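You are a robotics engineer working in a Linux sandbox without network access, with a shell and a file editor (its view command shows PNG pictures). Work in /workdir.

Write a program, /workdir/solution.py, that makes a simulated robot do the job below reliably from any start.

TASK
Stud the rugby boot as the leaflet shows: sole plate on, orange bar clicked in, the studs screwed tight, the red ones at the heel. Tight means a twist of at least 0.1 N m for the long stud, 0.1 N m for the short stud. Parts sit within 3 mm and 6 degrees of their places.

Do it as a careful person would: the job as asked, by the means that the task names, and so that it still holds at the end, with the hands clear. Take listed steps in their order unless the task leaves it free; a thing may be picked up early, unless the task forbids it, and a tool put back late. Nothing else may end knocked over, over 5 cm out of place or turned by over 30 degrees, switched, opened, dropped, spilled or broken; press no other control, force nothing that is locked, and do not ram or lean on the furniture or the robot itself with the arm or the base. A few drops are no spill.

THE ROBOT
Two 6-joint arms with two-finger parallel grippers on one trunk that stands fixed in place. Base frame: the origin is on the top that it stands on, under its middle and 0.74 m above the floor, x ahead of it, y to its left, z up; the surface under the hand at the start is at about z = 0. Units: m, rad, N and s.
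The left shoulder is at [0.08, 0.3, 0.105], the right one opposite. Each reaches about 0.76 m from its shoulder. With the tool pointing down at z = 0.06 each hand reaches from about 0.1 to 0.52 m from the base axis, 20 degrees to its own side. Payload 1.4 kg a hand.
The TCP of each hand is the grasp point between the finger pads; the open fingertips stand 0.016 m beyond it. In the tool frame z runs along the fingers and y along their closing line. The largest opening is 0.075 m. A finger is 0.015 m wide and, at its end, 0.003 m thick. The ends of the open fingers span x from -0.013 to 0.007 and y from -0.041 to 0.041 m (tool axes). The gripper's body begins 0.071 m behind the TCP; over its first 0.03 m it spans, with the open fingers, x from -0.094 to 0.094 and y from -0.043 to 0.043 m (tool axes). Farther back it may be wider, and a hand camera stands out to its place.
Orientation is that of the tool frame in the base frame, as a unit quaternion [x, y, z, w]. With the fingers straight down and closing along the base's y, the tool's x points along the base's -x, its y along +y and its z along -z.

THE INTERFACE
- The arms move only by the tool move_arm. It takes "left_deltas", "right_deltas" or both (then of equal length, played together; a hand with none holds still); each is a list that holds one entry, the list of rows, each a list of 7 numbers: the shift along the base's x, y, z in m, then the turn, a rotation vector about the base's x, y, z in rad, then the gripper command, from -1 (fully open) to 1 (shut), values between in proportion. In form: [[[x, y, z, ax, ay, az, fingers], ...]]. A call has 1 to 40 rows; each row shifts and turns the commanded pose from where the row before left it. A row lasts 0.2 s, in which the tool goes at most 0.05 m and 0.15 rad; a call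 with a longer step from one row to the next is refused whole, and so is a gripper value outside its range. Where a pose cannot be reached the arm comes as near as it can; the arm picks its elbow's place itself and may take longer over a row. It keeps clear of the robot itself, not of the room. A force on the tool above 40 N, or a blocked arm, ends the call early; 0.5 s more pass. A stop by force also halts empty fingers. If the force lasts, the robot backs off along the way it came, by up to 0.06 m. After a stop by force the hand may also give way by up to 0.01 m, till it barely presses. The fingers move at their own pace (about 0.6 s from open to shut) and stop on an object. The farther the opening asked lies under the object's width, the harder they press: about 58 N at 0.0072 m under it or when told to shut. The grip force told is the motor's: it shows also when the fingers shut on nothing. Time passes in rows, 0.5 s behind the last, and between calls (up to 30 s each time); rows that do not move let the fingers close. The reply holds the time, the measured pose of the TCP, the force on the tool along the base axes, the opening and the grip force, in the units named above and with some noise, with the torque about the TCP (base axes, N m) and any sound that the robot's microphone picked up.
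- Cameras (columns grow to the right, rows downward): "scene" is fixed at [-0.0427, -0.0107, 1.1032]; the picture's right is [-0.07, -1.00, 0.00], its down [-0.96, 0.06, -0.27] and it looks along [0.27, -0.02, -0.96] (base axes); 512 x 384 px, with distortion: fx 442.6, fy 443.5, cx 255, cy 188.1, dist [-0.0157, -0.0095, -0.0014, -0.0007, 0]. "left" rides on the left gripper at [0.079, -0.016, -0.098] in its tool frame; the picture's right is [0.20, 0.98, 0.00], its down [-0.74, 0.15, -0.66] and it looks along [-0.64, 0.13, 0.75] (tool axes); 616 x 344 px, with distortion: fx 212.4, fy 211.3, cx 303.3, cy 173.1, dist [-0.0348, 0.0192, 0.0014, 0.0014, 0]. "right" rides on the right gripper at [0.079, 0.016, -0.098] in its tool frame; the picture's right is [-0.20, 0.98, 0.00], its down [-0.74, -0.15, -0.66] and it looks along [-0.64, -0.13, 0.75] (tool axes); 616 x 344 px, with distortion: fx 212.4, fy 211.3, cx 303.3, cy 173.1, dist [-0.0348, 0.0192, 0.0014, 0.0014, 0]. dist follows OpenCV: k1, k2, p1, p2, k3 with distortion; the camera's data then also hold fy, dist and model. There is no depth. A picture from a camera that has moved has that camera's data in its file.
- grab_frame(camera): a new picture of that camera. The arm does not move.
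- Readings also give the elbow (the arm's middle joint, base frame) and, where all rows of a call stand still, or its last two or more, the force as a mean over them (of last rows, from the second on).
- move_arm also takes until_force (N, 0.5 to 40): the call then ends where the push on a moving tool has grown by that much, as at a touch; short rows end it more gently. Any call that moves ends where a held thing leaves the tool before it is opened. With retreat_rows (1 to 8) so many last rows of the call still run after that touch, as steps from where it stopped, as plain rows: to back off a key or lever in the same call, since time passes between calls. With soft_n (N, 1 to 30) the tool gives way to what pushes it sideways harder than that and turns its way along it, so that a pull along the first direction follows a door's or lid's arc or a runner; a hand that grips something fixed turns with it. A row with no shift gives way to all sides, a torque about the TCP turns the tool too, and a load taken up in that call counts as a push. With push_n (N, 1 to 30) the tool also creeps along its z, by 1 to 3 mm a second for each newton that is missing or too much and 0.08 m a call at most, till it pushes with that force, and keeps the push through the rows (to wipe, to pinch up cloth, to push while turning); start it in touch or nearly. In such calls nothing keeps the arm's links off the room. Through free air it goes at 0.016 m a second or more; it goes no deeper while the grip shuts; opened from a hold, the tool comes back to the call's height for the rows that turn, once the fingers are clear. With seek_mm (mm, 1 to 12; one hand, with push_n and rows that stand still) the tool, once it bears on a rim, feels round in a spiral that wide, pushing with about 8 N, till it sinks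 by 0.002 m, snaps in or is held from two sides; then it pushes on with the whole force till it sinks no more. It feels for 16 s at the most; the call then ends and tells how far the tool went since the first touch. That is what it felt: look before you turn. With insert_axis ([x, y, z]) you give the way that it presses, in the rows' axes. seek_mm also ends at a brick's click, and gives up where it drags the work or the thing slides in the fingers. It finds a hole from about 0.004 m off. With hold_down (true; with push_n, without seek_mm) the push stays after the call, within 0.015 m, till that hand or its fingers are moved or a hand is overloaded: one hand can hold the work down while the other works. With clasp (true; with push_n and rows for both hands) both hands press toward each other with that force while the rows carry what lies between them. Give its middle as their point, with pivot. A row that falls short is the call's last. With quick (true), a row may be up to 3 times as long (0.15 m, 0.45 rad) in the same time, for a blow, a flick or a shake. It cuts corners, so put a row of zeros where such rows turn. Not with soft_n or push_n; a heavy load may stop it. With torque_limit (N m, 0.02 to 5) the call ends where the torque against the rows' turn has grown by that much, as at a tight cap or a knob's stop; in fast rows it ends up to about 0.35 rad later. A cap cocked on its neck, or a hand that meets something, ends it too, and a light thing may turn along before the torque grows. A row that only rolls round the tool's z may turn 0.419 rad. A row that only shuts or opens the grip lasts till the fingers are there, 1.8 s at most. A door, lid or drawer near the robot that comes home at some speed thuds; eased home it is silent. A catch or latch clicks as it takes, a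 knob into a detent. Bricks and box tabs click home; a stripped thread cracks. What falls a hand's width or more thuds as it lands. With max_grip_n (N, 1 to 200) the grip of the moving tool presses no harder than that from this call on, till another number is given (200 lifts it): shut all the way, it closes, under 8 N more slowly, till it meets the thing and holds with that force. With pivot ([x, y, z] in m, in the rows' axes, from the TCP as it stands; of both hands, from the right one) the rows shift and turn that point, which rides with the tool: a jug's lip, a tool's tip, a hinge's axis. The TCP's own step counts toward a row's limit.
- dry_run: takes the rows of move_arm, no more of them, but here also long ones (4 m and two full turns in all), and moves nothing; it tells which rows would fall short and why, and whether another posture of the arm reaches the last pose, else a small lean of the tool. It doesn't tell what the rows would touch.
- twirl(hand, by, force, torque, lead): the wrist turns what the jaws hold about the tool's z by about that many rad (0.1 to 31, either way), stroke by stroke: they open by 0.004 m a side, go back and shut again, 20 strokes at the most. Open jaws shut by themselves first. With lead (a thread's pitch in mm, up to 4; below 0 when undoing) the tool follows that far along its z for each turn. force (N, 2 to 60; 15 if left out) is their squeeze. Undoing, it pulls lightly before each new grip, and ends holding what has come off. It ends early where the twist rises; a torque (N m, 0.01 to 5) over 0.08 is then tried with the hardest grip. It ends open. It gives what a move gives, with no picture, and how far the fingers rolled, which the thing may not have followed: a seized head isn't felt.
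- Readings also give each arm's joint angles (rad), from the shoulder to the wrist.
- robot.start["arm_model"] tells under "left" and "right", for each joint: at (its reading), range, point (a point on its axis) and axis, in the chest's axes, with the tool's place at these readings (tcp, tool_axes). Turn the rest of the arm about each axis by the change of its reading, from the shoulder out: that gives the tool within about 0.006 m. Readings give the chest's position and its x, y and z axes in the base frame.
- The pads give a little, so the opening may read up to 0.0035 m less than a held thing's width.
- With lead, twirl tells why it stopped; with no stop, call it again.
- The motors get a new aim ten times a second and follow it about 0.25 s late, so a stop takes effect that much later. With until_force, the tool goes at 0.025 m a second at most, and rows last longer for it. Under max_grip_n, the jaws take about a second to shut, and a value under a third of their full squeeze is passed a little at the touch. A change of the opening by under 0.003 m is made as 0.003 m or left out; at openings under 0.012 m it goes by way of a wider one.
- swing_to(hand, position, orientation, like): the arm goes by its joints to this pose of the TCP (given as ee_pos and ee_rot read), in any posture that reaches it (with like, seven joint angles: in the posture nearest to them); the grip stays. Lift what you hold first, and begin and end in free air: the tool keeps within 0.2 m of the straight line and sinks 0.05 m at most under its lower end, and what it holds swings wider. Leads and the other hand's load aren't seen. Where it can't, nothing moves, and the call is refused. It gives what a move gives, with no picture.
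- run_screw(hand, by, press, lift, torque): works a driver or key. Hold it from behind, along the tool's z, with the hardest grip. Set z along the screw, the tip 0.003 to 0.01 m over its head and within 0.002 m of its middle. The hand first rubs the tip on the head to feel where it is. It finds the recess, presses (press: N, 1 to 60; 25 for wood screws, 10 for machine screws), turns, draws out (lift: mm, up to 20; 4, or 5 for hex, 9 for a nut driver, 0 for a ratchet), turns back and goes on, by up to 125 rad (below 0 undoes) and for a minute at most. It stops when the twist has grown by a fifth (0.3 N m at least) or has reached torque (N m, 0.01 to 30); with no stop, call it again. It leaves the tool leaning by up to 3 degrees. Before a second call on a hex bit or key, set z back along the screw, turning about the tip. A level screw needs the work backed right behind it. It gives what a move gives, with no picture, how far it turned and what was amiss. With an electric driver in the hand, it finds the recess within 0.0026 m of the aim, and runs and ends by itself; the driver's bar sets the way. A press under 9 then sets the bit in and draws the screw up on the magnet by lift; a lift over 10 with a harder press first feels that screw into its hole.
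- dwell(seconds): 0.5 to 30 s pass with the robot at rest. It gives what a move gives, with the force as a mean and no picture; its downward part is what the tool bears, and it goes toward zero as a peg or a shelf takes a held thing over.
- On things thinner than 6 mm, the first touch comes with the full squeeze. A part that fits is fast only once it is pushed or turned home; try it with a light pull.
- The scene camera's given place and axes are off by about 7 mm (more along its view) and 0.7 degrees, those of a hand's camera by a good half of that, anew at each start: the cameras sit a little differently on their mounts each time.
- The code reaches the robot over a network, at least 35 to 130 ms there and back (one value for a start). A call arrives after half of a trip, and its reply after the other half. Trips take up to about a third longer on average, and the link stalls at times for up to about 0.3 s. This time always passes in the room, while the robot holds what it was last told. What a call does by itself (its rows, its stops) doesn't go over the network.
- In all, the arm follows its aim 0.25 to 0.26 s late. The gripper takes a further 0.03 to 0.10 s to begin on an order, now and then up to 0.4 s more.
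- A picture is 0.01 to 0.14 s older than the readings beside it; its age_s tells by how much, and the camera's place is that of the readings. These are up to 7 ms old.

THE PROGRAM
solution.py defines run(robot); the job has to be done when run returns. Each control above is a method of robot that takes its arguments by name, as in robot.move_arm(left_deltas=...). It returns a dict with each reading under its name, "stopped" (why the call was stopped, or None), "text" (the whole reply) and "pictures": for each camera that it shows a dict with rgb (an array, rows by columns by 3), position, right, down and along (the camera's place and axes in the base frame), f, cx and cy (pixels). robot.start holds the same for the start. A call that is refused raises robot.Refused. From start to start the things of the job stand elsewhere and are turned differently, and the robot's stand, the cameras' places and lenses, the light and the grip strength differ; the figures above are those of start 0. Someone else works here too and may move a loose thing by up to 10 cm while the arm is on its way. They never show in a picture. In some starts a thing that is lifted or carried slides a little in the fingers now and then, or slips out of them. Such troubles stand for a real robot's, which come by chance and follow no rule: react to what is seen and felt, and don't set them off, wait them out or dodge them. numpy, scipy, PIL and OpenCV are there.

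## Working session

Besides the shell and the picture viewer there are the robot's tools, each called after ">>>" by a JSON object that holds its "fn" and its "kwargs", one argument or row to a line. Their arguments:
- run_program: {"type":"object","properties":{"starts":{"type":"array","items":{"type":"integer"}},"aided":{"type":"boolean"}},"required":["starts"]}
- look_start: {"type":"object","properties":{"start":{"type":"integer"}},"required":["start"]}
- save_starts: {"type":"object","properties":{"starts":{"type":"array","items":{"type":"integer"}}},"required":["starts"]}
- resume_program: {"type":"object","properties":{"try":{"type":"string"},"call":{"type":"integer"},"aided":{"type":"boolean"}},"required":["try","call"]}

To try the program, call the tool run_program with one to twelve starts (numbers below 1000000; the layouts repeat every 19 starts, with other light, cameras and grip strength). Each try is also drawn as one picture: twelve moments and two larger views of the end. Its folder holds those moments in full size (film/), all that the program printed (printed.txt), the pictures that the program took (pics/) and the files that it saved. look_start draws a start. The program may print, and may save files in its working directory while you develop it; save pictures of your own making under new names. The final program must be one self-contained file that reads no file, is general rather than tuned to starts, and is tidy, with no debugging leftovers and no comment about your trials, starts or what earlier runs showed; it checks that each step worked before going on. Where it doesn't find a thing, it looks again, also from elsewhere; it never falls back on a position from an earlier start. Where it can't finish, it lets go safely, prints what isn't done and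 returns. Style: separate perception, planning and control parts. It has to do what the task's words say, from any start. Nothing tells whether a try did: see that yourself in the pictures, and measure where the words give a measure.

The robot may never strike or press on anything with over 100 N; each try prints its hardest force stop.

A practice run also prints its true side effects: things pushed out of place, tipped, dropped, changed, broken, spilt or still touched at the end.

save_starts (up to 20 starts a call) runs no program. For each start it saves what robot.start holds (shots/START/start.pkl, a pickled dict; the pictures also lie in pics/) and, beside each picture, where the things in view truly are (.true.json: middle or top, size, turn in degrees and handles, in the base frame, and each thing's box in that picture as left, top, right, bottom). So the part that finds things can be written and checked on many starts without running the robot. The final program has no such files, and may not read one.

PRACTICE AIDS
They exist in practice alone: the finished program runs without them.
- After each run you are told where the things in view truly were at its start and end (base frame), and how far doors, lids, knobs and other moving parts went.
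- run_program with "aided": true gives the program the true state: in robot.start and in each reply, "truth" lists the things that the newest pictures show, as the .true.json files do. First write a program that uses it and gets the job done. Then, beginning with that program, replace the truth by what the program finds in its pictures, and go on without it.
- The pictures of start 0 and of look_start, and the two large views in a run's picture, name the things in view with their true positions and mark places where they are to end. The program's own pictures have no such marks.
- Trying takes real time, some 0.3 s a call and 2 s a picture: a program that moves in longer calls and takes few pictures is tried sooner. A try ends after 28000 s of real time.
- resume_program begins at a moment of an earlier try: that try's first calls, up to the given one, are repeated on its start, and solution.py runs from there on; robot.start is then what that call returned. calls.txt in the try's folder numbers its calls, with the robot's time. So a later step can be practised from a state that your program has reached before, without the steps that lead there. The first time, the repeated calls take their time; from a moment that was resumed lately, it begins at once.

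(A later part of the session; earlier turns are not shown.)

```bash
cd /workdir && cat dev/p9_grips.py
```

```text
# ======================================================================================
# Planning: where to look from, how to grip and where to put down
# ======================================================================================

LEANS = np.radians(np.arange(-35, 85, 5))
YAWS = np.radians(np.arange(0, 360, 10))
OPENINGS = {"plate": 0.025, "bar": 0.032, "long": 0.032, "short": 0.032}
STROKE_OPENING = 0.028
# Where the fingertips reach on the plate and on the bar, and how high above a stud's seat or the table.
GRIP_POINTS = {"plate": MM * np.array([-37, -1.1, -4.5]), "bar": MM * np.array([0, 0, 7.5])}
RAILS = np.outer([-0.0145, 0.0145], Y)          # beside the slot; only there has the plate two parallel faces
TIP_HEIGHT = 0.0022
STROKE_HEIGHT = 0.0038          # lower, they are wedged between stud and plate; higher, they slide off the hex
STUD_PINCH = 0.008 * Z
ENTERED = SHANK - 0.002          # height of a stud's seat over the plate when its thread begins to catch
CATCH, STROKE = np.radians(40), np.radians(60)
GOOD_EASE = 0.45


@dataclass
class Move:
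    """How an arm takes a thing, and the tool's pose where it leaves it: in its seat, or on the table on the way."""
    arm: object
    take: np.ndarray
    opening: float
    leave: np.ndarray
    merit: float
    final: bool = True


@dataclass
class Screwing:
    """A stud in its hole: a yaw at which the fingers face its flats, how far they have turned it, and how often missed it."""
    kind: str
    hole: np.ndarray
    flats: float
    turned: float = 0.0
    misses: int = 0

    @property
    def height(self):
        return max(ENTERED - PITCH * self.turned / (2 * np.pi), 0)

    def tool(self, centre, yaw, lean):
        return pinching(centre + (STROKE_HEIGHT + 0.5 * self.height) * Z, tool_axes(yaw, lean))

    def facing(self, yaw):
        """The yaw that faces two flats and leaves most of a stroke that may begin at `yaw`."""
        return yaw + 0.1 - (yaw + 0.1 - self.flats) % STROKE


def yaw_of(tool):
    return heading(np.cross(tool[:3, 1], Z))


def footing(part):
    """A frame at the point that the fingertips reach when they grip a thing, with x along the thing."""
    if part.kind == "plate":
        return part.T @ pose(GRIP_POINTS["plate"])
    if part.kind == "bar":
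        point = apply(part.T, GRIP_POINTS[part.kind])
        return flat_pose(*point[:2], heading(part.T[:, 0]), point[2])
    if part.on_end:
        return pose(part.T[:3, 3] + TIP_HEIGHT * Z)
    return flat_pose(*apply(part.T, STUD_PINCH)[:2], heading(part.T[:, 2]), part.ground + TIP_HEIGHT)


def worst_in_turn(ease, turn):
    """For each of YAWS (last axis), the least ease on a clockwise turn from it."""
    return np.min([np.roll(ease, k, axis=-1) for k in range(round(turn / YAWS[1]) + 1)], axis=0)


def takes(part, direct=True):
    """Tool poses that grip a thing, with their openings and awkwardness. Only `direct` ones can seat it."""
    leans, usual = LEANS[LEANS < 0.9], OPENINGS[part.kind]
    ways = [(point, yaw, 0, usual, 0) for point in (RAILS if part.kind == "plate" else [0 * Z])
            for yaw in ((0, np.pi) if part.kind in GRIP_POINTS else (0,))]
    if part.kind == "plate" and not direct:
        ways += [((a + b) / 2 - GRIP_POINTS["plate"] * (1, 1, 0), heading(a - b) + side, 0, norm(a - b) - 0.003, 0.6)
                 for a, b in (HOLES[[2, 4]], HOLES[[3, 5]]) for side in (-np.pi / 2, np.pi / 2)]
    elif part.kind == "bar" and not direct:
        ways = [(slide * X + (0.013 * abs(roll) - 0.005) * Z, yaw + skew, roll, usual, 8 * abs(slide) + abs(roll) + abs(skew))
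                for slide in (0, -0.02, 0.02) for yaw in (0, np.pi) for skew in (0, -0.25, 0.25) for roll in (0, -0.2, 0.2)]
    elif part.kind in STUD_LENGTH and part.on_end:
        ways, leans = [(0 * Z, yaw, 0, usual, 0) for yaw in YAWS], LEANS[abs(LEANS - 0.57) < 0.14]
    elif not direct:
        ways = [(0.015 * abs(roll) * Z - 0.002 * X + slide * direction(yaw), yaw, roll, usual + 0.008 * (abs(np.sin(yaw)) > 0.6),
                 0.2 * abs(np.sin(yaw)) + 0.3 * abs(np.sin(2 * yaw)) + abs(roll) + 30 * abs(slide))
                for yaw in np.radians(np.arange(0, 360, 15)) for roll in 0.15 * np.arange(-2, 3) for slide in (0, -0.004, 0.004)]
    found = [(footing(part) @ pinching(point, rot(roll * direction(yaw)) @ tool_axes(yaw, lean)), opening, awkward)
             for point, yaw, roll, opening, awkward in ways for lean in leans]
    return [np.array(column) for column in zip(*found)]


def rightings(part):
    """Like `takes`, for an upset thing; and with each grip the pose that tips the thing most of a quarter turn back."""
    point, found = apply(part.T, 0.004 * Z), []
    for yaw in heading(part.T[:, 0]) + np.array([-np.pi / 2, np.pi / 2]) if part.kind == "bar" else YAWS:
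        for leans in itertools.permutations((-0.5, -0.35, 0.7, 0.85), 2):
            take, hold = (at(point, tool_axes(yaw, lean)) for lean in leans)
            take = shifted(take, max(part.ground + TIP_HEIGHT - lowest(take), 0) * Z)
            tipped = hold @ inv(take) @ part.T
            floor = min(apply(tipped, PIECES[part.kind].model.corners)[:, 2].min(), lowest(hold) - TIP_HEIGHT)
            if tipped[2, 2] - part.T[2, 2] > 0.6:
                found.append((take, 0.072 if part.kind == "bar" else OPENINGS[part.kind], 1.35 - abs(leans[0] - leans[1]),
                              shifted(hold, (part.ground - floor) * Z)))
    return [np.array(column) for column in zip(*found)]


def varied(tools, merit, count):
    """The indices of the best of some poses, without those that are turned much like a better one."""
    chosen, merit = [], merit.copy()
    while len(chosen) < count and merit.max() > 0:
        chosen.append(merit.argmax())
        merit[(tools[:, :3, :3] * tools[chosen[-1], :3, :3]).sum((1, 2)) > 1 + 2 * np.cos(0.16)] = 0
    return chosen


class Planner:
    def __init__(self, scene):
        self.scene, self.arms, self.failed = scene, scene.arms, []
        self.leeway = 0.0          # how far a finger may push small loose things aside

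    def obstacles(self, arm, part=None, resting=False):
        """All that an arm must keep clear of, but for one thing. The other arm may be taken as `resting`."""
        boxes = [box.shrunk(self.leeway * (name == "holder")) for name, own in self.scene.furniture().items()
                 if not (part and name == part.kind) for box in own]
        other = next(other for other in self.arms if other is not arm)
        shape, q = other.shape(), other.rest if resting else other.q
        foot = [top - depth * Z for top in (other.chain.base, other.chain.frames(q)[0][0]) for depth in (0, 0.025, 0.05)]
        centres, radii = [*shape.balls(q[None])[0], *foot], [*(shape.radii + 0.01), *[0.053] * len(foot)]
        for kind, spots in self.scene.spots.items():
            for point in spots:
                if not (part and kind == part.kind and norm((point - part.middle)[:2]) < PIECES[kind].radius):
                    centres.append(point)
                    radii.append(PIECES[kind].radius - self.leeway)
        return boxes + [Balls(centres, radii)]

    def ease(self, arm, tools, openings, part=None, **options):
        obstacles, openings = self.obstacles(arm, part, True), np.broadcast_to(openings, tools.shape[:-2])
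        ease = np.zeros(openings.shape)
        for opening in np.unique(openings):
            ease[openings == opening] = arm.shape(opening, ()).ease(tools[openings == opening], obstacles, **options)
        for move in self.failed:
            apart = norm((tools - move.take)[..., :3, 3]) / 0.04 + norm((tools - move.take)[..., :3, 2]) / 0.3
            ease *= 1 - 0.6 * np.exp(-apart ** 2) * (move.arm is arm)
        return ease

    def viewpoint(self, arm, point, distance, side=None, slant=0.45):
        """Joints that have the camera look at a point, as nearly as may be toward `side` and this far off the
        vertical, with what they cost."""
        lens, obstacles = arm.calibration.lens(), self.obstacles(arm, resting=True)
        spots = [apply(lens, distance * far * np.array([0, -0.3, 0.954])) for far in (1, 1.25, 1.6)]
        poses = np.array([at(point, tool_axes(yaw, lean), spot) for spot in spots for yaw in YAWS[::2] for lean in LEANS[::2]])
        q = arm.motors(poses)
        easy = (arm.chain.slack(q) > 0.06) & (abs(q[:, 0]) < 1.9)
        poses, q = poses[easy], q[easy]
        if not len(q):
            return None, np.inf
        way = point - (poses @ lens)[:, :3, 3]
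        far, way = norm(way), way / norm(way)[:, None]
        sight = point - way[:, None] * np.linspace(0.045, distance, 12)[:, None]
        cost = abs(np.arccos(-way[:, 2]) - slant) + norm((q - arm.q) * JOINT_WEIGHT) + 2 * (far / distance - 1)
        cost += 0 if side is None else 0.5 * abs(wrap(np.arctan2(way[:, 1], way[:, 0]) - side))
        cost += 5 * (np.min([obstacle.distance(sight).min(1) for obstacle in obstacles], axis=0) < 0.012)
        cost[arm.shape(FULL_OPENING, ()).clearance(q, obstacles) < 0.015] = np.inf
        return q[cost.argmin()], cost.min()

    def entries(self, arm, hole):
        """For each of LEANS, the best pose in which to set a stud in a hole and turn it till it catches."""
        tools = np.array([[at(hole + ENTERED * Z + STUD_PINCH, tool_axes(yaw, lean)) for yaw in YAWS] for lean in LEANS])
        ease = worst_in_turn(self.ease(arm, tools, OPENINGS["long"], rises=(0, 0.05)), CATCH)
        ease *= 0.7 + 0.1 * np.maximum(worst_in_turn(ease, YAWS[1]) + np.roll(ease, -1, axis=1), 0)
        return tools[np.arange(len(LEANS)), ease.argmax(1)], ease.max(1)

    def stroke(self, arm, hole):
        """The yaw and lean at which to begin the strokes that screw a stud down, and their ease."""
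        leans = LEANS[abs(LEANS - 0.6) < 0.2]
        tools = np.array([[pinching(hole + STROKE_HEIGHT * Z, tool_axes(yaw, lean)) for yaw in YAWS] for lean in leans])
        ease = worst_in_turn(self.ease(arm, tools, STROKE_OPENING), STROKE + 2 * YAWS[1])
        swing = np.nan_to_num(abs(arm.motors(np.roll(tools, 4, axis=1))[..., 4]))
        i, k = np.unravel_index((ease - 0.3 * swing - abs(leans - 0.55)[:, None]).argmax(), ease.shape)
        return YAWS[k] - YAWS[1], leans[i], ease[i, k]

    def seating(self, arm, part, tools, seat, entries):
        """For grips on a thing, the tool's poses with the thing in its seat, and their merit."""
        if part.kind in GRIP_POINTS:
            seats = [seat, seat @ flat_pose(0, 0, np.pi)][:2 if part.kind == "bar" else 1]
            leaves = np.array([T @ inv(part.T) @ tools for T in seats])
            ease = self.ease(arm, leaves, OPENINGS[part.kind], part if part.kind == "plate" else None, rises=(0, 0.05))
            ease *= 1 - 0.6 * abs(np.arcsin(tools[:, 2, 0]) + 0.45)
            return leaves[ease.argmax(0), np.arange(len(tools))], ease.max(0)
        axis = part.T[:3, 2] @ tools[:, :3, :3]
        lean = np.arctan2(-axis[:, 0], -axis[:, 2])
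        merit = np.interp(lean, LEANS, entries[1], -1, -1) * (1 - 0.6 * abs(lean - 0.55)).clip(0.1)
        return entries[0][abs(lean[:, None] - LEANS).argmin(1)], merit

    def direct(self, arm, parts, seat, entries):
        """For each of several poses of a thing, the best move that takes it straight to its seat."""
        tools, openings, _ = takes(parts[0])
        leaves, merit = self.seating(arm, parts[0], tools, seat, entries)
        keep = merit >= min(0, merit.max())
        tools = np.array([part.T for part in parts])[:, None] @ inv(parts[0].T) @ tools[keep]
        ease = self.ease(arm, tools, openings[keep], parts[0])
        total = np.minimum(ease, merit[keep]) * (0.7 + 0.1 * (ease + merit[keep]).clip(0))
        return [Move(arm, own[k], openings[keep][k], leaves[keep][k], row[k])
                for own, row, k in zip(tools, total, total.argmax(1))]

    def stagings(self, part):
        """The thing as it would lie in free places of the bench, turned in all ways."""
        obstacles, places = self.obstacles(self.arms[0], part, True), []
        if part.kind == "plate":
            lying, outline = pose(PLATE_THICKNESS * Z), np.c_[PLATE_OUTLINE, np.zeros(len(PLATE_OUTLINE))]
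            room, cell, yaws = 0.015, 0.02, YAWS
        else:
            bottom = apply(part.T, PIECES[part.kind].model.corners)[:, 2].min()
            lying, outline = pose((*-part.middle[:2], -bottom)) @ part.T, np.zeros((1, 3))
            room, cell, yaws = PIECES[part.kind].radius + 0.035, 0.045, YAWS[::3]
        grid = plan_grid(((0.14, 0.65), (-0.495, 0.5)), cell).reshape(-1, 3)
        for yaw in yaws:
            rims = grid[:, None] + apply(flat_pose(0, 0, yaw) @ lying, outline)
            free = (np.min([obstacle.distance(rims) for obstacle in obstacles], axis=0) > room) & self.scene.on_bench(rims, 2 * room)
            places += [Part(part.kind, flat_pose(x, y, yaw) @ lying, 0) for x, y, _ in grid[free.all(1)]]
        return places

    def shift(self, part, places, onward, tools, openings, awkward, holds=None):
        """The best move that takes a thing by one of these grips to one of these places, which have merits of their own."""
        order, holds = np.argsort(-onward)[:600 if part.kind == "plate" else 150], tools if holds is None else holds
        carries, best = np.array([places[i].T for i in order]).reshape(-1, 4, 4) @ inv(part.T), None
        for arm in self.arms if places else ():
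            ease = self.ease(arm, tools, openings, part) * (1 - np.minimum(awkward, 0.8))
            for k in varied(tools, ease, 16):
                leaves = carries @ holds[k]
                merits = np.array([self.ease(arm, leaves, openings[k], part), onward[order], 0 * order + ease[k]])
                merit = 0.1 * merits.min(0) * (3 + merits.sum(0).clip(0) / 2 - 2 * norm((leaves - tools[k])[:, :3, 3]))
                if best is None or merit.max() > best.merit:
                    best = Move(arm, tools[k], openings[k], leaves[merit.argmax()], merit.max(), False)
        return best

    def moves(self, part, seat):
        """Moves that bring a thing to its seat or, if those are hard, to a place from where they are easier."""
        entries = {arm: None if part.kind in GRIP_POINTS else self.entries(arm, seat[:3, 3]) for arm in self.arms}
        moves = [self.direct(arm, [part], seat, entries[arm])[0] for arm in self.arms]
        if max(move.merit for move in moves) < GOOD_EASE:
            places = self.stagings(part)
            onward = np.max([[move.merit for move in self.direct(arm, [part] + places, seat, entries[arm])[1:]]
                             for arm in self.arms], axis=0)
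            moves.append(self.shift(part, places, onward, *takes(part, direct=False)))
        return moves

    def tippings(self, part):
        """Moves that tip an upset thing back or, if those are hard, bring it to a place where they are easier."""
        places, ways = self.stagings(part), rightings(part)
        moves = [self.shift(part, places, 1 + 0.01 * np.sin(np.arange(len(places))), *ways)]
        if moves[0] is None or moves[0].merit < 0.5 * GOOD_EASE:
            tools = np.array([place.T for place in places]).reshape(-1, 1, 4, 4) @ inv(part.T) @ ways[0]
            onward = np.max([self.ease(arm, tools, ways[1], part).max(1) for arm in self.arms], axis=0)
            moves.append(self.shift(part, places, onward, *takes(part, direct=False)))
        return moves

    def move(self, part, seat):
        """The best next move for a thing on its way to its seat; None if there is none."""
        for self.leeway in (0, 0.004, 0.008):
            moves = [move for move in (self.tippings(part) if part.upset else self.moves(part, seat)) if move and move.merit > 0]
            if moves:
                break
        self.leeway = 0.0
        return max(moves, key=lambda move: move.merit, default=None)


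def facing_like(seen, part):
    """A bar is the same either way round; this turns it to face as it did before."""
    if seen.kind == "bar" and seen.T[:3, 0] @ part.T[:3, 0] < 0:
        seen.T = seen.T @ flat_pose(0, 0, np.pi)
    return seen


def centred(held, kind):
    """A thing's pose in the tool frame once the fingers have squared it up between them."""
    point = GRIP_POINTS.get(kind, STUD_PINCH)
    if kind == "plate":
        point = min(point + RAILS, key=lambda rail: abs(apply(held, rail)[1]))
    up = held[:3, 2] * (1, 0, 1)
    if norm(up) < 0.9 or (kind in GRIP_POINTS and abs(held[1, 1]) < 0.9):
        return held
    across = Y * (np.sign(held[1, 1]) if kind in GRIP_POINTS else 1)
    R = np.column_stack([np.cross(across, up / norm(up)), across, up / norm(up)])
    return at(apply(held, point) * (1, 0, 1), R, point)


def load_balls(kind, held):
    """Balls round a thing in the hand."""
    if kind == "plate":
        centres, radius = np.c_[PLATE_OUTLINE, np.full(len(PLATE_OUTLINE), -0.002)][::2], 0.006
    elif kind == "bar":
        centres, radius = np.array([(x, 0, 0.006) for x in (-0.024, -0.012, 0, 0.012, 0.024)]), 0.009
    else:
        centres, radius = np.outer([0.001, 0.012], Z), 0.01
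    return np.c_[apply(held, centres), np.full(len(centres), radius)]


class HoleSearch:
    """Where a hole may lie round its expected place, given the taps that missed it. Its place is least sure
    in the direction in which the camera looks."""

    CATCHES = 0.0011          # how near a tap has to be

    def __init__(self, yaw, doubt):
        steps = np.arange(-0.012, 0.0121, 0.00025)
        self.offsets = np.stack(np.meshgrid(steps, steps, [0.0], indexing="ij"), axis=-1)[:, :, 0]
        self.belief = (1 + norm(self.offsets @ rot(yaw * Z) / (doubt, 0.0008 + 0.1 * doubt, 1)) ** 2 / 5) ** -3.5

    def missed(self, offset, surely):
        self.belief *= 1 - surely / (1 + (norm((self.offsets - offset)[..., :2]) / self.CATCHES) ** 6)

    def likeliest(self):
        chance = cv2.GaussianBlur(self.belief, (0, 0), 2.5)
        return self.offsets[np.unravel_index(chance.argmax(), chance.shape)]
```

```bash
cd /workdir && cat dev/p6_arm.py
```

```text
# ======================================================================================
# Control: one arm
# ======================================================================================


REST = np.array([0.7, -0.5, 1.5, 1.3, 0, 0])
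FULL_GRIP, STUD_GRIP = 200, 35          # N
MIRROR = {"left": np.ones(6), "right": np.array([-1, 1, 1, 1, -1, -1])}


class Trouble(Exception):
    """A step did not go as planned; it may be tried again."""


class Arm:
    """Moves one arm by joint paths. Its joints are soft and stick, so each aim leads its joint a little."""

    FRICTION = np.array([0.006, 0.014, 0.013, 0.012, 0.011, 0.010])       # rad
    STIFFNESS = np.array([80, 80, 80, 10, 5, 5])                           # N m / rad
    SCATTER = np.array([0.002, 0, 0.002, 0.002, 0.002, 0.002])             # rad, of where a joint comes to rest
    MOUNTS = {"left": (0.07864, -0.0162, -0.0977, -0.6, -0.4881, 1.3049),
              "right": (0.07864, 0.0162, -0.0977, -0.515, -0.6322, 1.6907)}

    def __init__(self, robot, hand):
        self.robot, self.hand, self.rest = robot, hand, REST * MIRROR[hand]
        self.chain = Chain(robot.start["arm_model"][hand], np.array(robot.start["chest position"]))
        self.calibration = Calibration(self.chain, twist(np.array(self.MOUNTS[hand])))
        self.friction, self.offset = self.FRICTION.copy(), np.zeros(6)
        self.q, self.lag, self.snaps = None, np.zeros(6), 0
        self.read(robot.start)
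        self.aim, self.load = self.q.copy(), ()
        self.open(self.opening)

    def read(self, reply):
        self.angles = reply[self.hand + "_joint angles"]
        q = (np.array(self.angles)[self.chain.JOINTS] - self.chain.zero) * self.chain.sign
        J = self.chain.jacobian(q)[:3]
        miss = reply[self.hand + "_ee_pos"] - self.chain.forward(q)[:3, 3]
        q = q + J.T @ np.linalg.solve(J @ J.T + 0.35 ** 2 * np.eye(3), miss)
        if self.q is not None:
            self.lag = np.clip(self.lag + (abs(q - self.q) > 0.0012) * (q - self.q) / 0.003, -1, 1)
        self.q, self.opening, self.twist = q, reply[self.hand + "_opening"], reply[self.hand + "_wrist_torque"][2]

    @property
    def tool(self):
        return self.calibration.tool(self.q, self.lag)

    def facing(self):
        """A yaw at which the fingers face the flats of the stud that they grip."""
        return yaw_of(self.tool) + np.pi / 6 * (self.opening > ON_CORNERS)

    def shape(self, opening=None, load=None):
        opening = max(self.opening, FULL_OPENING * (1 - self.fingers) / 2) if opening is None else opening
        return Shape(self.calibration, opening, self.load if load is None else load)

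    def motors(self, T):
        return self.calibration.motors(T)

    def look(self):
        picture = self.robot.grab_frame(camera=self.hand)["pictures"][self.hand]
        return View(picture, self.calibration, self.q, self.lag, self.opening)

    def rows_to(self, aim):
        """The rows that take the arm from its last aim to a new one."""
        A, B = self.chain.forward(np.array([self.aim, aim]))
        step = np.r_[B[:3, 3] - A[:3, 3], rotvec(B[:3, :3] @ A[:3, :3].T)] * (aim != self.aim).any()
        count = int(max(1, np.ceil(norm(step[:3]) / 0.049), np.ceil(norm(step[3:]) / 0.148)))
        self.aim = aim
        return [[*map(float, step / count), self.fingers]] * count

    def send(self, rows, **options):
        """Have the robot play rows. Returns why it stopped early, or None."""
        try:
            reply = self.robot.move_arm(**{self.hand + "_deltas": [rows]}, **options)
        except self.robot.Refused as refusal:
            self.halt()
            raise Trouble(str(refusal)) from refusal
        self.read(reply)
        self.snaps += "snap" in reply["text"]
        stopped = reply["stopped"]
        if "out of reach" in reply["text"]:
            if norm(np.subtract(*self.chain.forward(np.array([self.q, self.aim])))[:3, 3]) > 0.012:
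                stopped = stopped or "the arm does not reach there"
            self.halt()
        elif stopped:
            self.aim, self.offset = self.q.copy(), np.zeros(6)
        if len(self.load) and (self.opening < 0.008 or "left the tool" in (stopped or "")):
            self.load = ()
            raise Trouble("it slipped from the fingers")
        return stopped

    def play(self, aims, rest=1, **options):
        """Go through joint aims, one a row, and stand still for `rest` rows. Returns why the robot stopped early, or None."""
        aims, stopped = [*aims] + [aims[-1] if len(aims) else self.aim] * rest, None
        while aims and not stopped:
            rows = []
            while aims and len(rows) < 37:
                rows += self.rows_to(aims.pop(0))
            stopped = self.send(rows, **options)
        return stopped

    def halt(self):
        """Make the pose that the arm has its aim, where the robot has not taken the aim that was sent."""
        T = self.chain.forward(self.q)
        self.aim, self.offset = self.q.copy(), np.zeros(6)
        with contextlib.suppress(self.robot.Refused):
            self.read(self.robot.swing_to(hand=self.hand, position=T[:3, 3].tolist(), like=self.angles,
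                                          orientation=Rotation.from_matrix(T[:3, :3]).as_quat().tolist()))

    def leading(self, path):
        """The aims that take the joints along a path, and the way that each joint goes last."""
        aims, reached, way = [], self.q, np.zeros(6)
        for q in path:
            moves = abs(q - reached) > 0.0008
            reached, way = np.where(moves, q, reached), np.where(moves, np.sign(q - reached), way)
            aims.append(reached + self.offset + way * self.friction)
        return np.array(aims), way

    def strain(self, q, force, spot=PINCH, torque=0 * Z):
        """How far beyond q the aims must lie for a spot of the tool to push with this force and torque."""
        lever = self.chain.forward(q)[:3, :3] @ spot
        return self.chain.jacobian(q).T @ np.r_[force, torque + np.cross(lever, force)] / self.STIFFNESS

    def drive(self, path, touching=False, rest=1, push=None, spot=PINCH, grip=None, **options):
        """Go along a joint path, one point a row, perhaps pushing all the way, or setting the fingers first."""
        if not (self.chain.slack(path) > -0.002).all() and self.chain.slack(path).min() < self.chain.slack(self.q):
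            raise Trouble("the arm does not reach there")
        before = self.q
        aims, way = self.leading(path)
        if push is not None:
            aims += [self.strain(q, push, spot) for q in path]
        if grip is not None:
            self.open(grip)
            aims = np.vstack([self.aim, aims])
        stopped = self.play(aims, rest, **options)
        if stopped and not ("torque_limit" in options and "torque" in stopped):
            raise Trouble(stopped)
        if not touching and not stopped and push is None:
            short = np.clip(path[-1] - self.q, -0.015, 0.015) * abs(way)
            short = np.where(abs(self.q - before) < 0.001, way * np.maximum(abs(short), 0.006), short)
            self.offset += 0.35 * short
            self.friction = np.clip(self.friction + 0.25 * short * way, 0.4 * self.FRICTION, 2.5 * self.FRICTION)
        return stopped

    def joints(self, poses):
        """The joint path that takes the tool through these true poses, backlash and all."""
        path, lag, last = [], self.lag, self.motors(self.tool)
        for q in self.motors(poses):
            lag, last = np.clip(lag + (q - last) / 0.003, -1, 1), q
            path.append(q - self.calibration.values[2] * lag)

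    def follow(self, poses, **options):
        return self.drive(self.joints(poses), **options)

    def line(self, T, step=0.012, spot=PINCH, **options):
        return self.follow(between(self.tool, T, step, spot), **options)

    def rise(self, height, step=0.012):
        """Go straight up, or as nearly so as the joints allow."""
        path = self.joints(between(self.tool, shifted(self.tool, height * Z), step))
        if np.isnan(path).any() or (path[:, 2] + self.chain.crank).min() < 0.15:
            self.lower(-height, step=step)
        else:
            self.drive(np.clip(path, self.chain.low + 0.02, self.chain.high - 0.02))

    def travel(self, goal, obstacles, step=0.035):
        """Go to a joint vector by a free path. Fingers that are to narrow do so first, to need less room."""
        if not len(self.load) and self.opening > FULL_OPENING * (1 - self.fingers) / 2 + 0.01:
            self.play([])
        corners = find_path(self.shape(), self.q, goal, obstacles)
        if corners is None:
            raise Trouble("no free path")
        self.drive(paced(self.chain, [self.q, *corners], step), rest=2)

    def open(self, opening):
        """Have the fingers go to this opening during the next move."""
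        self.fingers = float(np.clip(1 - 2 * opening / FULL_OPENING, -1, 1))

    def grip(self, opening, force=FULL_GRIP):
        """Set the fingers now."""
        self.open(opening)
        self.play([], max_grip_n=force)

    def slopes(self, spots):
        """How spots of the tool shift with each joint."""
        axis, point, T = self.chain.axes(self.q)
        return np.cross(axis, apply(T, spots)[:, None] - point).transpose(0, 2, 1)

    def landing(self, T, spots):
        """What spots of the tool will miss their places in pose T by, once the shoulder has lowered them to that
        height; and the shoulder's turn for it."""
        miss, slope = apply(self.tool, spots) - apply(T, spots), self.slopes(spots)[..., 1]
        turn = -miss[:, 2].mean() / slope[:, 2].mean()
        return miss + turn * slope, turn

    def correct(self, T, spots, gap):
        """Make ready to land in pose T from `gap` above it. A joint cannot be set finely, so few joints move."""
        miss, turn = self.landing(T, spots)
        weights, slopes = np.array([1, 1, 0.4]) / np.sqrt(len(spots)), self.slopes(spots)
        J = np.vstack([(slopes * weights[:, None]).reshape(-1, 6), 0.02 * self.chain.jacobian(self.q)[3:]])
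        wanted = np.r_[-(miss * weights).ravel(), 0.02 * rotvec(T[:3, :3] @ self.tool[:3, :3].T)]
        best, least = np.zeros(6), np.inf
        for moved in itertools.product((0, 1), (1,), (0, 1), (0, 1), (0, 1), (0, 1)):
            step = np.linalg.solve((J * moved).T @ (J * moved) + 1e-4 * np.eye(6), (J * moved).T @ wanted)
            scatter = self.SCATTER * moved * (1 + (step * self.lag < 0) * [1, 0, 0.3, 0.3, 0.3, 0.3] + (abs(step) < 0.003))
            cost = norm(J @ step - wanted) ** 2 + ((J * scatter) ** 2).sum()
            if cost < least:
                best, least = step, cost
        best[1] += turn + gap / slopes[:, 2, 1].mean()
        best[1] *= abs(best[1]) > 0.003
        best -= self.calibration.values[2] * (np.sign(best) - self.lag) * (abs(best) > 0.001)
        self.drive((self.q + best)[None])

    def settle(self, T, spots, gap, tolerance, tries=5):
        """Hover so that the tool will land in pose T within a tolerance; returns the miss."""
        for k in range(tries + 1):
            miss = norm(self.landing(T, spots)[0] * (1, 1, 0.4)).max()
            height = (apply(self.tool, spots) - apply(T, spots))[:, 2].mean()
            if k == tries or (miss < tolerance and abs(height - gap) < 0.003):
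                return miss
            self.correct(T, spots, gap)

    def lower(self, depth, spot=PINCH, step=0.003, **options):
        """Lower a spot of the tool, or raise it, with the shoulder alone."""
        turn = -depth / self.slopes([spot])[0, 2, 1]
        count = int(np.ceil(abs(depth) / step))
        self.drive(self.q + np.outer(np.arange(1, count + 1) / count, turn * np.eye(6)[1]), touching=True, **options)

    def sink(self, T):
        """Lower the fingertips till they are no higher than in pose T, or something stops them."""
        for extra in (0, 0.001, 0.002, 0.003):
            left = (apply(self.tool, PINCH) - apply(T, PINCH))[2]
            if left > 0.0004:
                self.lower(left + extra * (left < 0.004))

    def bear(self, force, spot=PINCH, torque=0 * Z):
        """Push on what the tool touches or holds, then ease off. Returns its pose under that load."""
        q = self.q
        strain = self.strain(q, force, spot, torque)
        self.play([q + self.offset + share * (strain + self.friction * np.tanh(strain / 0.004)) for share in (0.5, 1)], 2)
        loaded = self.tool
        self.play([q + self.offset])
        return loaded

    def press(self, spot, most):
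        """Press down harder and harder with a spot of the tool, till something snaps."""
        q, trim, start = self.q, np.zeros(6), apply(self.tool, spot)
        for force in np.arange(4, most, 3):
            strain = self.strain(q, -force * Z, spot)
            stopped = self.play([q + self.offset + strain + trim + self.friction * np.tanh(strain / 0.004)])
            if self.snaps or stopped or norm(apply(self.tool, spot) - start) > 0.012:
                break
            trim += 0.5 * (q - self.q) * [1, 0, 1, 1, 1, 1]
        note("pressed", force / 1000, bool(self.snaps), trim, apply(self.tool, spot) - start)
        self.play([self.aim + share * (q + self.offset - self.aim) for share in (0.4, 0.8, 1)])
```

```bash
cd /workdir && cat tmp/dr.py | head -30; ls runs | tail -12; for d in runs/044*; do echo $d $(tail -1 $d/printed.txt | cut -c1-150); done; cat tmp/sy.py; cat tmp/ed.py
```

```text
import pickle,sys,glob,numpy as np
NAME={'long':'long stud','short':'short stud','bar':'torsion bar','plate':'sole plate'}
for d in sorted(glob.glob(f'/workdir/runs/{sys.argv[1]}*')):
    L=pickle.load(open(d+'/log.pkl','rb')); out=''
    for k,e in L[1:]:
        if k!='note': continue
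        t=e['tag']
        if t=='dropped': out+=f" D{e['a'][0][0]}{e['clock']:.0f}"
        if t=='plan':
            p,m=e['a']; tilt=np.degrees(np.arccos(min(p['T'][2,2],1))); tr=min([x for x in e['truth'] if x['name']==NAME[p['kind']]],key=lambda x:np.linalg.norm(np.array(x['centre'])-p['middle']),default=None)
            odd=tr and (abs(tr['tilt']-tilt)>12 or np.linalg.norm(np.array(tr['centre'])-p['middle'])>0.012)
            if m is None or odd or (p['kind']=='bar' and tilt>10) or tilt>120 or 20<tilt<70: out+=f" {p['kind'][0]}{tilt:.0f}"+(f"[true {tr['tilt']} {e['clock']:.0f}]" if odd else '')+('' if m else '!')
        if t=='trouble' and 'slipped' not in e['a'][0] and 'no way' not in e['a'][0]: out+=f" <{e['clock']:.0f} {e['a'][0][:32]}>"
        if t=='worse': out+=f" <<{e['a'][0][:25]}>>"
    print(d[-3:],out[:700])
043_start93
043_start94
044_start100
044_start102
044_start104
044_start105
044_start106
044_start108
044_start109
044_start111
044_start95
044_start98
runs/044_start100 The boot is studded.
runs/044_start102 The boot is studded.
runs/044_start104 Stopped: the sole plate has not dropped over the inserts. Not done: put the sole plate on; click the orange bar in; screw a red stud tight in hole 1;
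runs/044_start105 Stopped: there is no way to grip the grey stud. Not done: screw a grey stud tight in hole 5; screw a grey stud tight in hole 6
runs/044_start106 Stopped: no grey stud is in sight. Not done: screw a grey stud tight in hole 5; screw a grey stud tight in hole 6
runs/044_start108 The boot is studded.
runs/044_start109 The boot is studded.
runs/044_start111 Stopped: there is no way to grip the grey stud. Not done: screw a grey stud tight in hole 6
runs/044_start95 Stopped: there is no way to grip the grey stud. Not done: screw a grey stud tight in hole 6
runs/044_start98 The boot is studded.
# strays on the plate, offline: views of the boot in a run
exec(open("/workdir/tmp/u3.py").read().split("\nif __name__")[0])
run=sys.argv[1]; L=load(run); vs=[e for k,e in L[1:] if k=='view' and e['hand'] and float(sys.argv[2])<e['clock']<float(sys.argv[3])]; n=0
for e in vs:
    job=state(run,e['clock']); sc=job.scene; arm={a.hand:a for a in job.arms}[e['hand']]; arm.calibration.values=e['values']
    v=View({**e['pic'],'rgb':cv2.imdecode(e['pic']['rgb'],1)},arm.calibration,e['q'],e['lag'],e['opening']).past_hand(); P=sc.frame('plate')
    way=P[:3,3]-v.camera[:3,3]
    if norm(way)>0.33 or way[2]>-0.08 or not v.sees(v.pixels(P[None,:3,3])).all(): continue
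    sc.fitted('bar',P@BAR_SEAT); loose=[]
    for t in e['truth']:
        c=np.array(t['centre'])
        if t['name'] in KN and t['name']!='torsion bar' and c[2]>0.1:
            if t['tilt']<10: sc.fitted(KN[t['name']],P@pose(HOLES[norm(apply(P,HOLES)-c).argmin()]+0.003*Z))
            else: loose.append((c*1000).round())
    t0=time.time(); out=''
    for kind in ('short','long'):
        old=PIECES[kind].enough; PIECES[kind].enough=-9; p=sc.strays(v,kind)[0]; PIECES[kind].enough=old
        out+=f" {kind} {(p*1000).round()} s{locate(sc.unobstructed(v,'plate'),kind,p,P[2,3],PIECES[kind].rests()[:1],0.003).score:.0f}"
    print(round(e['clock']),'d%.2f h%.2f'%(norm(way),-way[2]),out,loose,'%.0fs'%(time.time()-t0),flush=True); n+=1
    if n>=int(sys.argv[4]): break
def sub(f,a,b):
    s=open('/workdir/dev/'+f+'.py').read(); assert s.count(a)==1,(f,a[:80],s.count(a)); open('/workdir/dev/'+f+'.py','w').write(s.replace(a,b))
def cut(f,a,b,new):
    """replace from marker a up to (not including) marker b; b=None means end of file"""
    s=open('/workdir/dev/'+f+'.py').read(); assert s.count(a)==1,(f,a[:80],s.count(a)); i=s.index(a); j=len(s) if b is None else s.index(b,i+1)
    open('/workdir/dev/'+f+'.py','w').write(s[:i]+new+s[j:])
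```

```bash
cd /workdir && ./mk dev/y7.py
```

```text
(no output)
```

>>> {"fn": "run_program", "kwargs": {
  "starts": [106,105,111,95,97,107,110,103],
  "aided": true
}}

```text
start 106: the program ran to its end; ended at 256 s after 101 calls; force stops 0; side effects: none; picture: runs/045_start106/film.png
truly, at the start (base frame, m): sole plate middle [0.256, 0.443, 0.015], turned -21.0 degrees; torsion bar middle [0.294, 0.235, 0.007], turned -121.0 degrees; long stud middle [0.42, -0.092, 0.009], turned 114.0 degrees; long stud middle [0.364, -0.164, 0.009], turned 84.0 degrees; short stud middle [0.233, -0.088, 0.02], turned -124.0 degrees; short stud middle [0.204, -0.131, 0.02], turned -124.0 degrees; short stud middle [0.537, -0.064, 0.009], turned -59.0 degrees; short stud middle [0.473, -0.236, 0.009], turned 115.0 degrees; sole plate rest middle [0.257, 0.446, 0.006], turned -21.0 degrees; stud holder middle [0.226, -0.146, 0.008], turned -124.0 degrees; leaflet middle [0.708, -0.008, 0.133], turned -82.0 degrees
truly, at the end (base frame, m): sole plate middle [0.366, 0.1, 0.14], turned -90.0 degrees; torsion bar middle [0.247, 0.271, 0.007], turned -124.0 degrees; long stud middle [0.42, -0.092, 0.009], turned 114.0 degrees; long stud middle [0.364, -0.164, 0.009], turned 84.0 degrees; short stud middle [0.233, -0.088, 0.02], turned -124.0 degrees; short stud middle [0.204, -0.131, 0.02], turned -124.0 degrees; short stud middle [0.537, -0.064, 0.009], turned -59.0 degrees; short stud middle [0.473, -0.236, 0.009], turned 115.0 degrees; sole plate rest middle [0.257, 0.446, 0.006], turned -21.0 degrees; stud holder middle [0.226, -0.146, 0.008], turned -124.0 degrees
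Stopped: there is no way to grip the orange bar. Not done: click the orange bar in; screw a red stud tight in hole 1; screw a red stud tight in hole 2; screw a grey stud tight in hole 3; screw a grey stud tight in hole 4; screw a grey stud tight in hole 5; screw a grey stud tight in hole 6

start 105: the program ran to its end; ended at 758 s after 326 calls; force stops 0; side effects: none; picture: runs/045_start105/film.png
truly, at the start (base frame, m): sole plate middle [0.418, 0.365, 0.015], turned 28.0 degrees; torsion bar middle [0.189, 0.168, 0.007], turned -121.0 degrees; long stud middle [0.252, -0.069, 0.009], turned 122.0 degrees; long stud middle [0.415, -0.436, 0.009], turned 85.0 degrees; short stud middle [0.2, -0.111, 0.009], turned -66.0 degrees; short stud middle [0.347, -0.28, 0.02], turned -90.0 degrees; short stud middle [0.494, -0.345, 0.009], turned 71.0 degrees; sole plate rest middle [0.417, 0.368, 0.006], turned 28.0 degrees; stud holder middle [0.32, -0.28, 0.008], turned -90.0 degrees; leaflet middle [0.651, -0.037, 0.133], turned -78.0 degrees
truly, at the end (base frame, m): sole plate middle [0.367, 0.0, 0.14], turned -90.0 degrees; torsion bar middle [0.369, 0.037, 0.145], turned -89.0 degrees; long stud middle [0.391, 0.105, 0.155], turned -70.0 degrees; long stud middle [0.585, -0.181, 0.009], turned 92.0 degrees; short stud middle [0.2, -0.111, 0.009], turned -66.0 degrees; short stud middle [0.156, -0.198, 0.009], turned -120.0 degrees; short stud middle [0.347, -0.28, 0.02], turned -90.0 degrees; short stud middle [0.494, -0.345, 0.009], turned 71.0 degrees; sole plate rest middle [0.417, 0.368, 0.006], turned 28.0 degrees; stud holder middle [0.32, -0.28, 0.008], turned -90.0 degrees
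Stopped: the fingers missed the red stud. Not done: screw a red stud tight in hole 2; screw a grey stud tight in hole 3; screw a grey stud tight in hole 4; screw a grey stud tight in hole 5; screw a grey stud tight in hole 6

start 111: the program ran to its end; ended at 265 s after 108 calls; force stops 0; side effects: none; picture: runs/045_start111/film.png
truly, at the start (base frame, m): sole plate middle [0.389, 0.276, 0.015], turned -19.0 degrees; torsion bar middle [0.192, -0.034, 0.007], turned -91.0 degrees; long stud middle [0.461, -0.176, 0.009], turned 25.0 degrees; long stud middle [0.155, -0.373, 0.009], turned -63.0 degrees; short stud middle [0.191, -0.146, 0.009], turned 12.0 degrees; short stud middle [0.256, -0.294, 0.01], turned 124.0 degrees; short stud middle [0.524, -0.318, 0.009], turned -65.0 degrees; short stud middle [0.343, -0.457, 0.009], turned 55.0 degrees; sole plate rest middle [0.39, 0.279, 0.006], turned -19.0 degrees; stud holder middle [0.32, -0.33, 0.008], turned -90.0 degrees; leaflet middle [0.649, -0.064, 0.133], turned -97.0 degrees
truly, at the end (base frame, m): sole plate middle [0.367, -0.05, 0.14], turned -90.0 degrees; torsion bar middle [0.298, 0.041, 0.007], turned -50.0 degrees; long stud middle [0.155, -0.373, 0.009], turned -63.0 degrees; short stud middle [0.191, -0.146, 0.009], turned 12.0 degrees; short stud middle [0.256, -0.294, 0.01], turned 124.0 degrees; short stud middle [0.524, -0.318, 0.009], turned -65.0 degrees; short stud middle [0.343, -0.457, 0.009], turned 55.0 degrees; stud holder middle [0.32, -0.33, 0.008], turned -90.0 degrees; sole plate rest middle [0.39, 0.28, 0.006], turned -19.0 degrees
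Stopped: there is no way to grip the orange bar. Not done: click the orange bar in; screw a red stud tight in hole 1; screw a red stud tight in hole 2; screw a grey stud tight in hole 3; screw a grey stud tight in hole 4; screw a grey stud tight in hole 5; screw a grey stud tight in hole 6

start 95: the program ran to its end; ended at 426 s after 100 calls; force stops 0; side effects: none; picture: runs/045_start95/film.png
truly, at the start (base frame, m): sole plate middle [0.509, 0.336, 0.015], turned -9.0 degrees; torsion bar middle [0.256, 0.108, 0.007], turned 61.0 degrees; long stud middle [0.43, -0.173, 0.009], turned 2.0 degrees; long stud middle [0.293, -0.332, 0.022], turned -90.0 degrees; short stud middle [0.428, -0.287, 0.009], turned 61.0 degrees; short stud middle [0.482, -0.372, 0.009], turned -43.0 degrees; stud holder middle [0.32, -0.28, 0.008], turned -90.0 degrees; sole plate rest middle [0.51, 0.34, 0.006], turned -9.0 degrees; leaflet middle [0.616, -0.069, 0.133], turned -104.0 degrees
truly, at the end (base frame, m): sole plate middle [0.571, 0.222, 0.003], turned -11.0 degrees; torsion bar middle [0.256, 0.108, 0.007], turned 61.0 degrees; long stud middle [0.43, -0.173, 0.009], turned 2.0 degrees; long stud middle [0.293, -0.332, 0.022], turned -90.0 degrees; short stud middle [0.428, -0.287, 0.009], turned 61.0 degrees; short stud middle [0.482, -0.372, 0.009], turned -43.0 degrees; stud holder middle [0.32, -0.28, 0.008], turned -90.0 degrees; sole plate rest middle [0.51, 0.34, 0.006], turned -9.0 degrees
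Stopped: there is no way to grip the sole plate. Not done: put the sole plate on; click the orange bar in; screw a red stud tight in hole 1; screw a red stud tight in hole 2; screw a grey stud tight in hole 3; screw a grey stud tight in hole 4; screw a grey stud tight in hole 5; screw a grey stud tight in hole 6

start 97: the program ran to its end; ended at 555 s after 225 calls; force stops 0; side effects: none; picture: runs/045_start97/film.png
truly, at the start (base frame, m): sole plate middle [0.735, -0.157, 0.015], turned -112.0 degrees; torsion bar middle [0.491, 0.121, 0.007], turned -107.0 degrees; long stud middle [0.287, -0.16, 0.009], turned 162.0 degrees; long stud middle [0.071, 0.113, 0.009], turned 52.0 degrees; short stud middle [0.265, 0.177, 0.009], turned 69.0 degrees; short stud middle [0.197, 0.115, 0.02], turned -153.0 degrees; short stud middle [0.225, -0.153, 0.009], turned -15.0 degrees; leaflet middle [0.383, -0.396, 0.133], turned -179.0 degrees; stud holder middle [0.209, 0.091, 0.008], turned -153.0 degrees; sole plate rest middle [0.738, -0.158, 0.006], turned -112.0 degrees
truly, at the end (base frame, m): sole plate middle [0.358, 0.143, 0.003], turned -70.0 degrees; torsion bar middle [0.491, 0.121, 0.007], turned -107.0 degrees; long stud middle [0.287, -0.16, 0.009], turned 162.0 degrees; long stud middle [0.071, 0.113, 0.009], turned 52.0 degrees; short stud middle [0.265, 0.177, 0.009], turned 69.0 degrees; short stud middle [0.197, 0.115, 0.02], turned -153.0 degrees; short stud middle [0.225, -0.153, 0.009], turned -15.0 degrees; leaflet middle [0.383, -0.396, 0.133], turned -179.0 degrees
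Stopped: there is no way to grip the sole plate. Not done: put the sole plate on; click the orange bar in; screw a red stud tight in hole 1; screw a red stud tight in hole 2; screw a grey stud tight in hole 3; screw a grey stud tight in hole 4; screw a grey stud tight in hole 5; screw a grey stud tight in hole 6

start 107: the program ran to its end; ended at 404 s after 154 calls; force stops 0; side effects: none; picture: runs/045_start107/film.png
truly, at the start (base frame, m): sole plate middle [0.278, 0.281, 0.015], turned -20.0 degrees; torsion bar middle [0.291, 0.002, 0.007], turned 143.0 degrees; long stud middle [0.467, -0.267, 0.009], turned -88.0 degrees; long stud middle [0.306, -0.369, 0.009], turned 95.0 degrees; short stud middle [0.215, -0.154, 0.02], turned -73.0 degrees; short stud middle [0.363, -0.25, 0.009], turned 166.0 degrees; short stud middle [0.41, -0.28, 0.009], turned 134.0 degrees; short stud middle [0.465, -0.311, 0.009], turned 135.0 degrees; sole plate rest middle [0.279, 0.284, 0.006], turned -20.0 degrees; stud holder middle [0.256, -0.196, 0.008], turned -73.0 degrees; leaflet middle [0.656, -0.077, 0.133], turned -98.0 degrees
truly, at the end (base frame, m): sole plate middle [0.366, 0.0, 0.14], turned -90.0 degrees; torsion bar middle [0.284, 0.084, 0.007], turned 142.0 degrees; long stud middle [0.467, -0.267, 0.009], turned -88.0 degrees; long stud middle [0.306, -0.369, 0.009], turned 95.0 degrees; short stud middle [0.215, -0.154, 0.02], turned -73.0 degrees; short stud middle [0.363, -0.25, 0.009], turned 166.0 degrees; short stud middle [0.41, -0.28, 0.009], turned 134.0 degrees; short stud middle [0.465, -0.311, 0.009], turned 135.0 degrees; sole plate rest middle [0.279, 0.283, 0.006], turned -20.0 degrees; stud holder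 middle [0.256, -0.196, 0.008], turned -73.0 degrees
Stopped: there is no way to grip the orange bar. Not done: click the orange bar in; screw a red stud tight in hole 1; screw a red stud tight in hole 2; screw a grey stud tight in hole 3; screw a grey stud tight in hole 4; screw a grey stud tight in hole 5; screw a grey stud tight in hole 6

start 110: the program ran to its end; ended at 1462 s after 769 calls; force stops 0; side effects: none; picture: runs/045_start110/film.png
truly, at the start (base frame, m): sole plate middle [0.464, 0.459, 0.015], turned -4.0 degrees; torsion bar middle [0.221, 0.155, 0.007], turned 23.0 degrees; long stud middle [0.438, -0.046, 0.009], turned -55.0 degrees; long stud middle [0.186, -0.234, 0.009], turned -147.0 degrees; short stud middle [0.352, -0.077, 0.009], turned 123.0 degrees; short stud middle [0.3, -0.104, 0.009], turned 105.0 degrees; short stud middle [0.327, -0.212, 0.02], turned -74.0 degrees; short stud middle [0.341, -0.262, 0.02], turned -74.0 degrees; stud holder middle [0.301, -0.22, 0.008], turned -74.0 degrees; sole plate rest middle [0.464, 0.463, 0.006], turned -4.0 degrees; leaflet middle [0.718, 0.034, 0.133], turned -86.0 degrees
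truly, at the end (base frame, m): sole plate middle [0.367, 0.1, 0.14], turned -90.0 degrees; torsion bar middle [0.369, 0.137, 0.145], turned -89.0 degrees; long stud middle [0.391, 0.205, 0.155], turned -159.0 degrees; long stud middle [0.348, 0.205, 0.155], turned -70.0 degrees; short stud middle [0.397, 0.063, 0.153], turned 142.0 degrees; short stud middle [0.388, 0.003, 0.152], turned 40.0 degrees; short stud middle [0.338, 0.003, 0.153], turned -141.0 degrees; short stud middle [0.337, 0.063, 0.153], turned 151.0 degrees; stud holder middle [0.3, -0.22, 0.008], turned -75.0 degrees; sole plate rest middle [0.464, 0.463, 0.006], turned -4.0 degrees
The boot is studded.

start 103: the program ran to its end; ended at 256 s after 103 calls; force stops 0; side effects: none; picture: runs/045_start103/film.png
truly, at the start (base frame, m): sole plate middle [0.298, 0.267, 0.015], turned 1.0 degrees; torsion bar middle [0.218, 0.02, 0.007], turned 64.0 degrees; long stud middle [0.35, -0.223, 0.009], turned -33.0 degrees; long stud middle [0.241, -0.47, 0.009], turned 0.0 degrees; short stud middle [0.185, -0.107, 0.009], turned -77.0 degrees; short stud middle [0.221, -0.182, 0.009], turned -65.0 degrees; short stud middle [0.427, -0.338, 0.009], turned -63.0 degrees; short stud middle [0.315, -0.465, 0.009], turned 19.0 degrees; stud holder middle [0.27, -0.33, 0.008], turned -90.0 degrees; sole plate rest middle [0.298, 0.27, 0.006], turned 1.0 degrees; leaflet middle [0.55, -0.066, 0.133], turned -111.0 degrees
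truly, at the end (base frame, m): sole plate middle [0.317, -0.05, 0.14], turned -90.0 degrees; torsion bar middle [0.223, 0.08, 0.007], turned 105.0 degrees; long stud middle [0.241, -0.47, 0.009], turned 0.0 degrees; short stud middle [0.185, -0.107, 0.009], turned -77.0 degrees; short stud middle [0.221, -0.182, 0.009], turned -65.0 degrees; short stud middle [0.427, -0.338, 0.009], turned -63.0 degrees; short stud middle [0.315, -0.465, 0.009], turned 19.0 degrees; stud holder middle [0.27, -0.33, 0.008], turned -90.0 degrees; sole plate rest middle [0.298, 0.27, 0.006], turned 1.0 degrees
Stopped: there is no way to grip the orange bar. Not done: click the orange bar in; screw a red stud tight in hole 1; screw a red stud tight in hole 2; screw a grey stud tight in hole 3; screw a grey stud tight in hole 4; screw a grey stud tight in hole 5; screw a grey stud tight in hole 6
```

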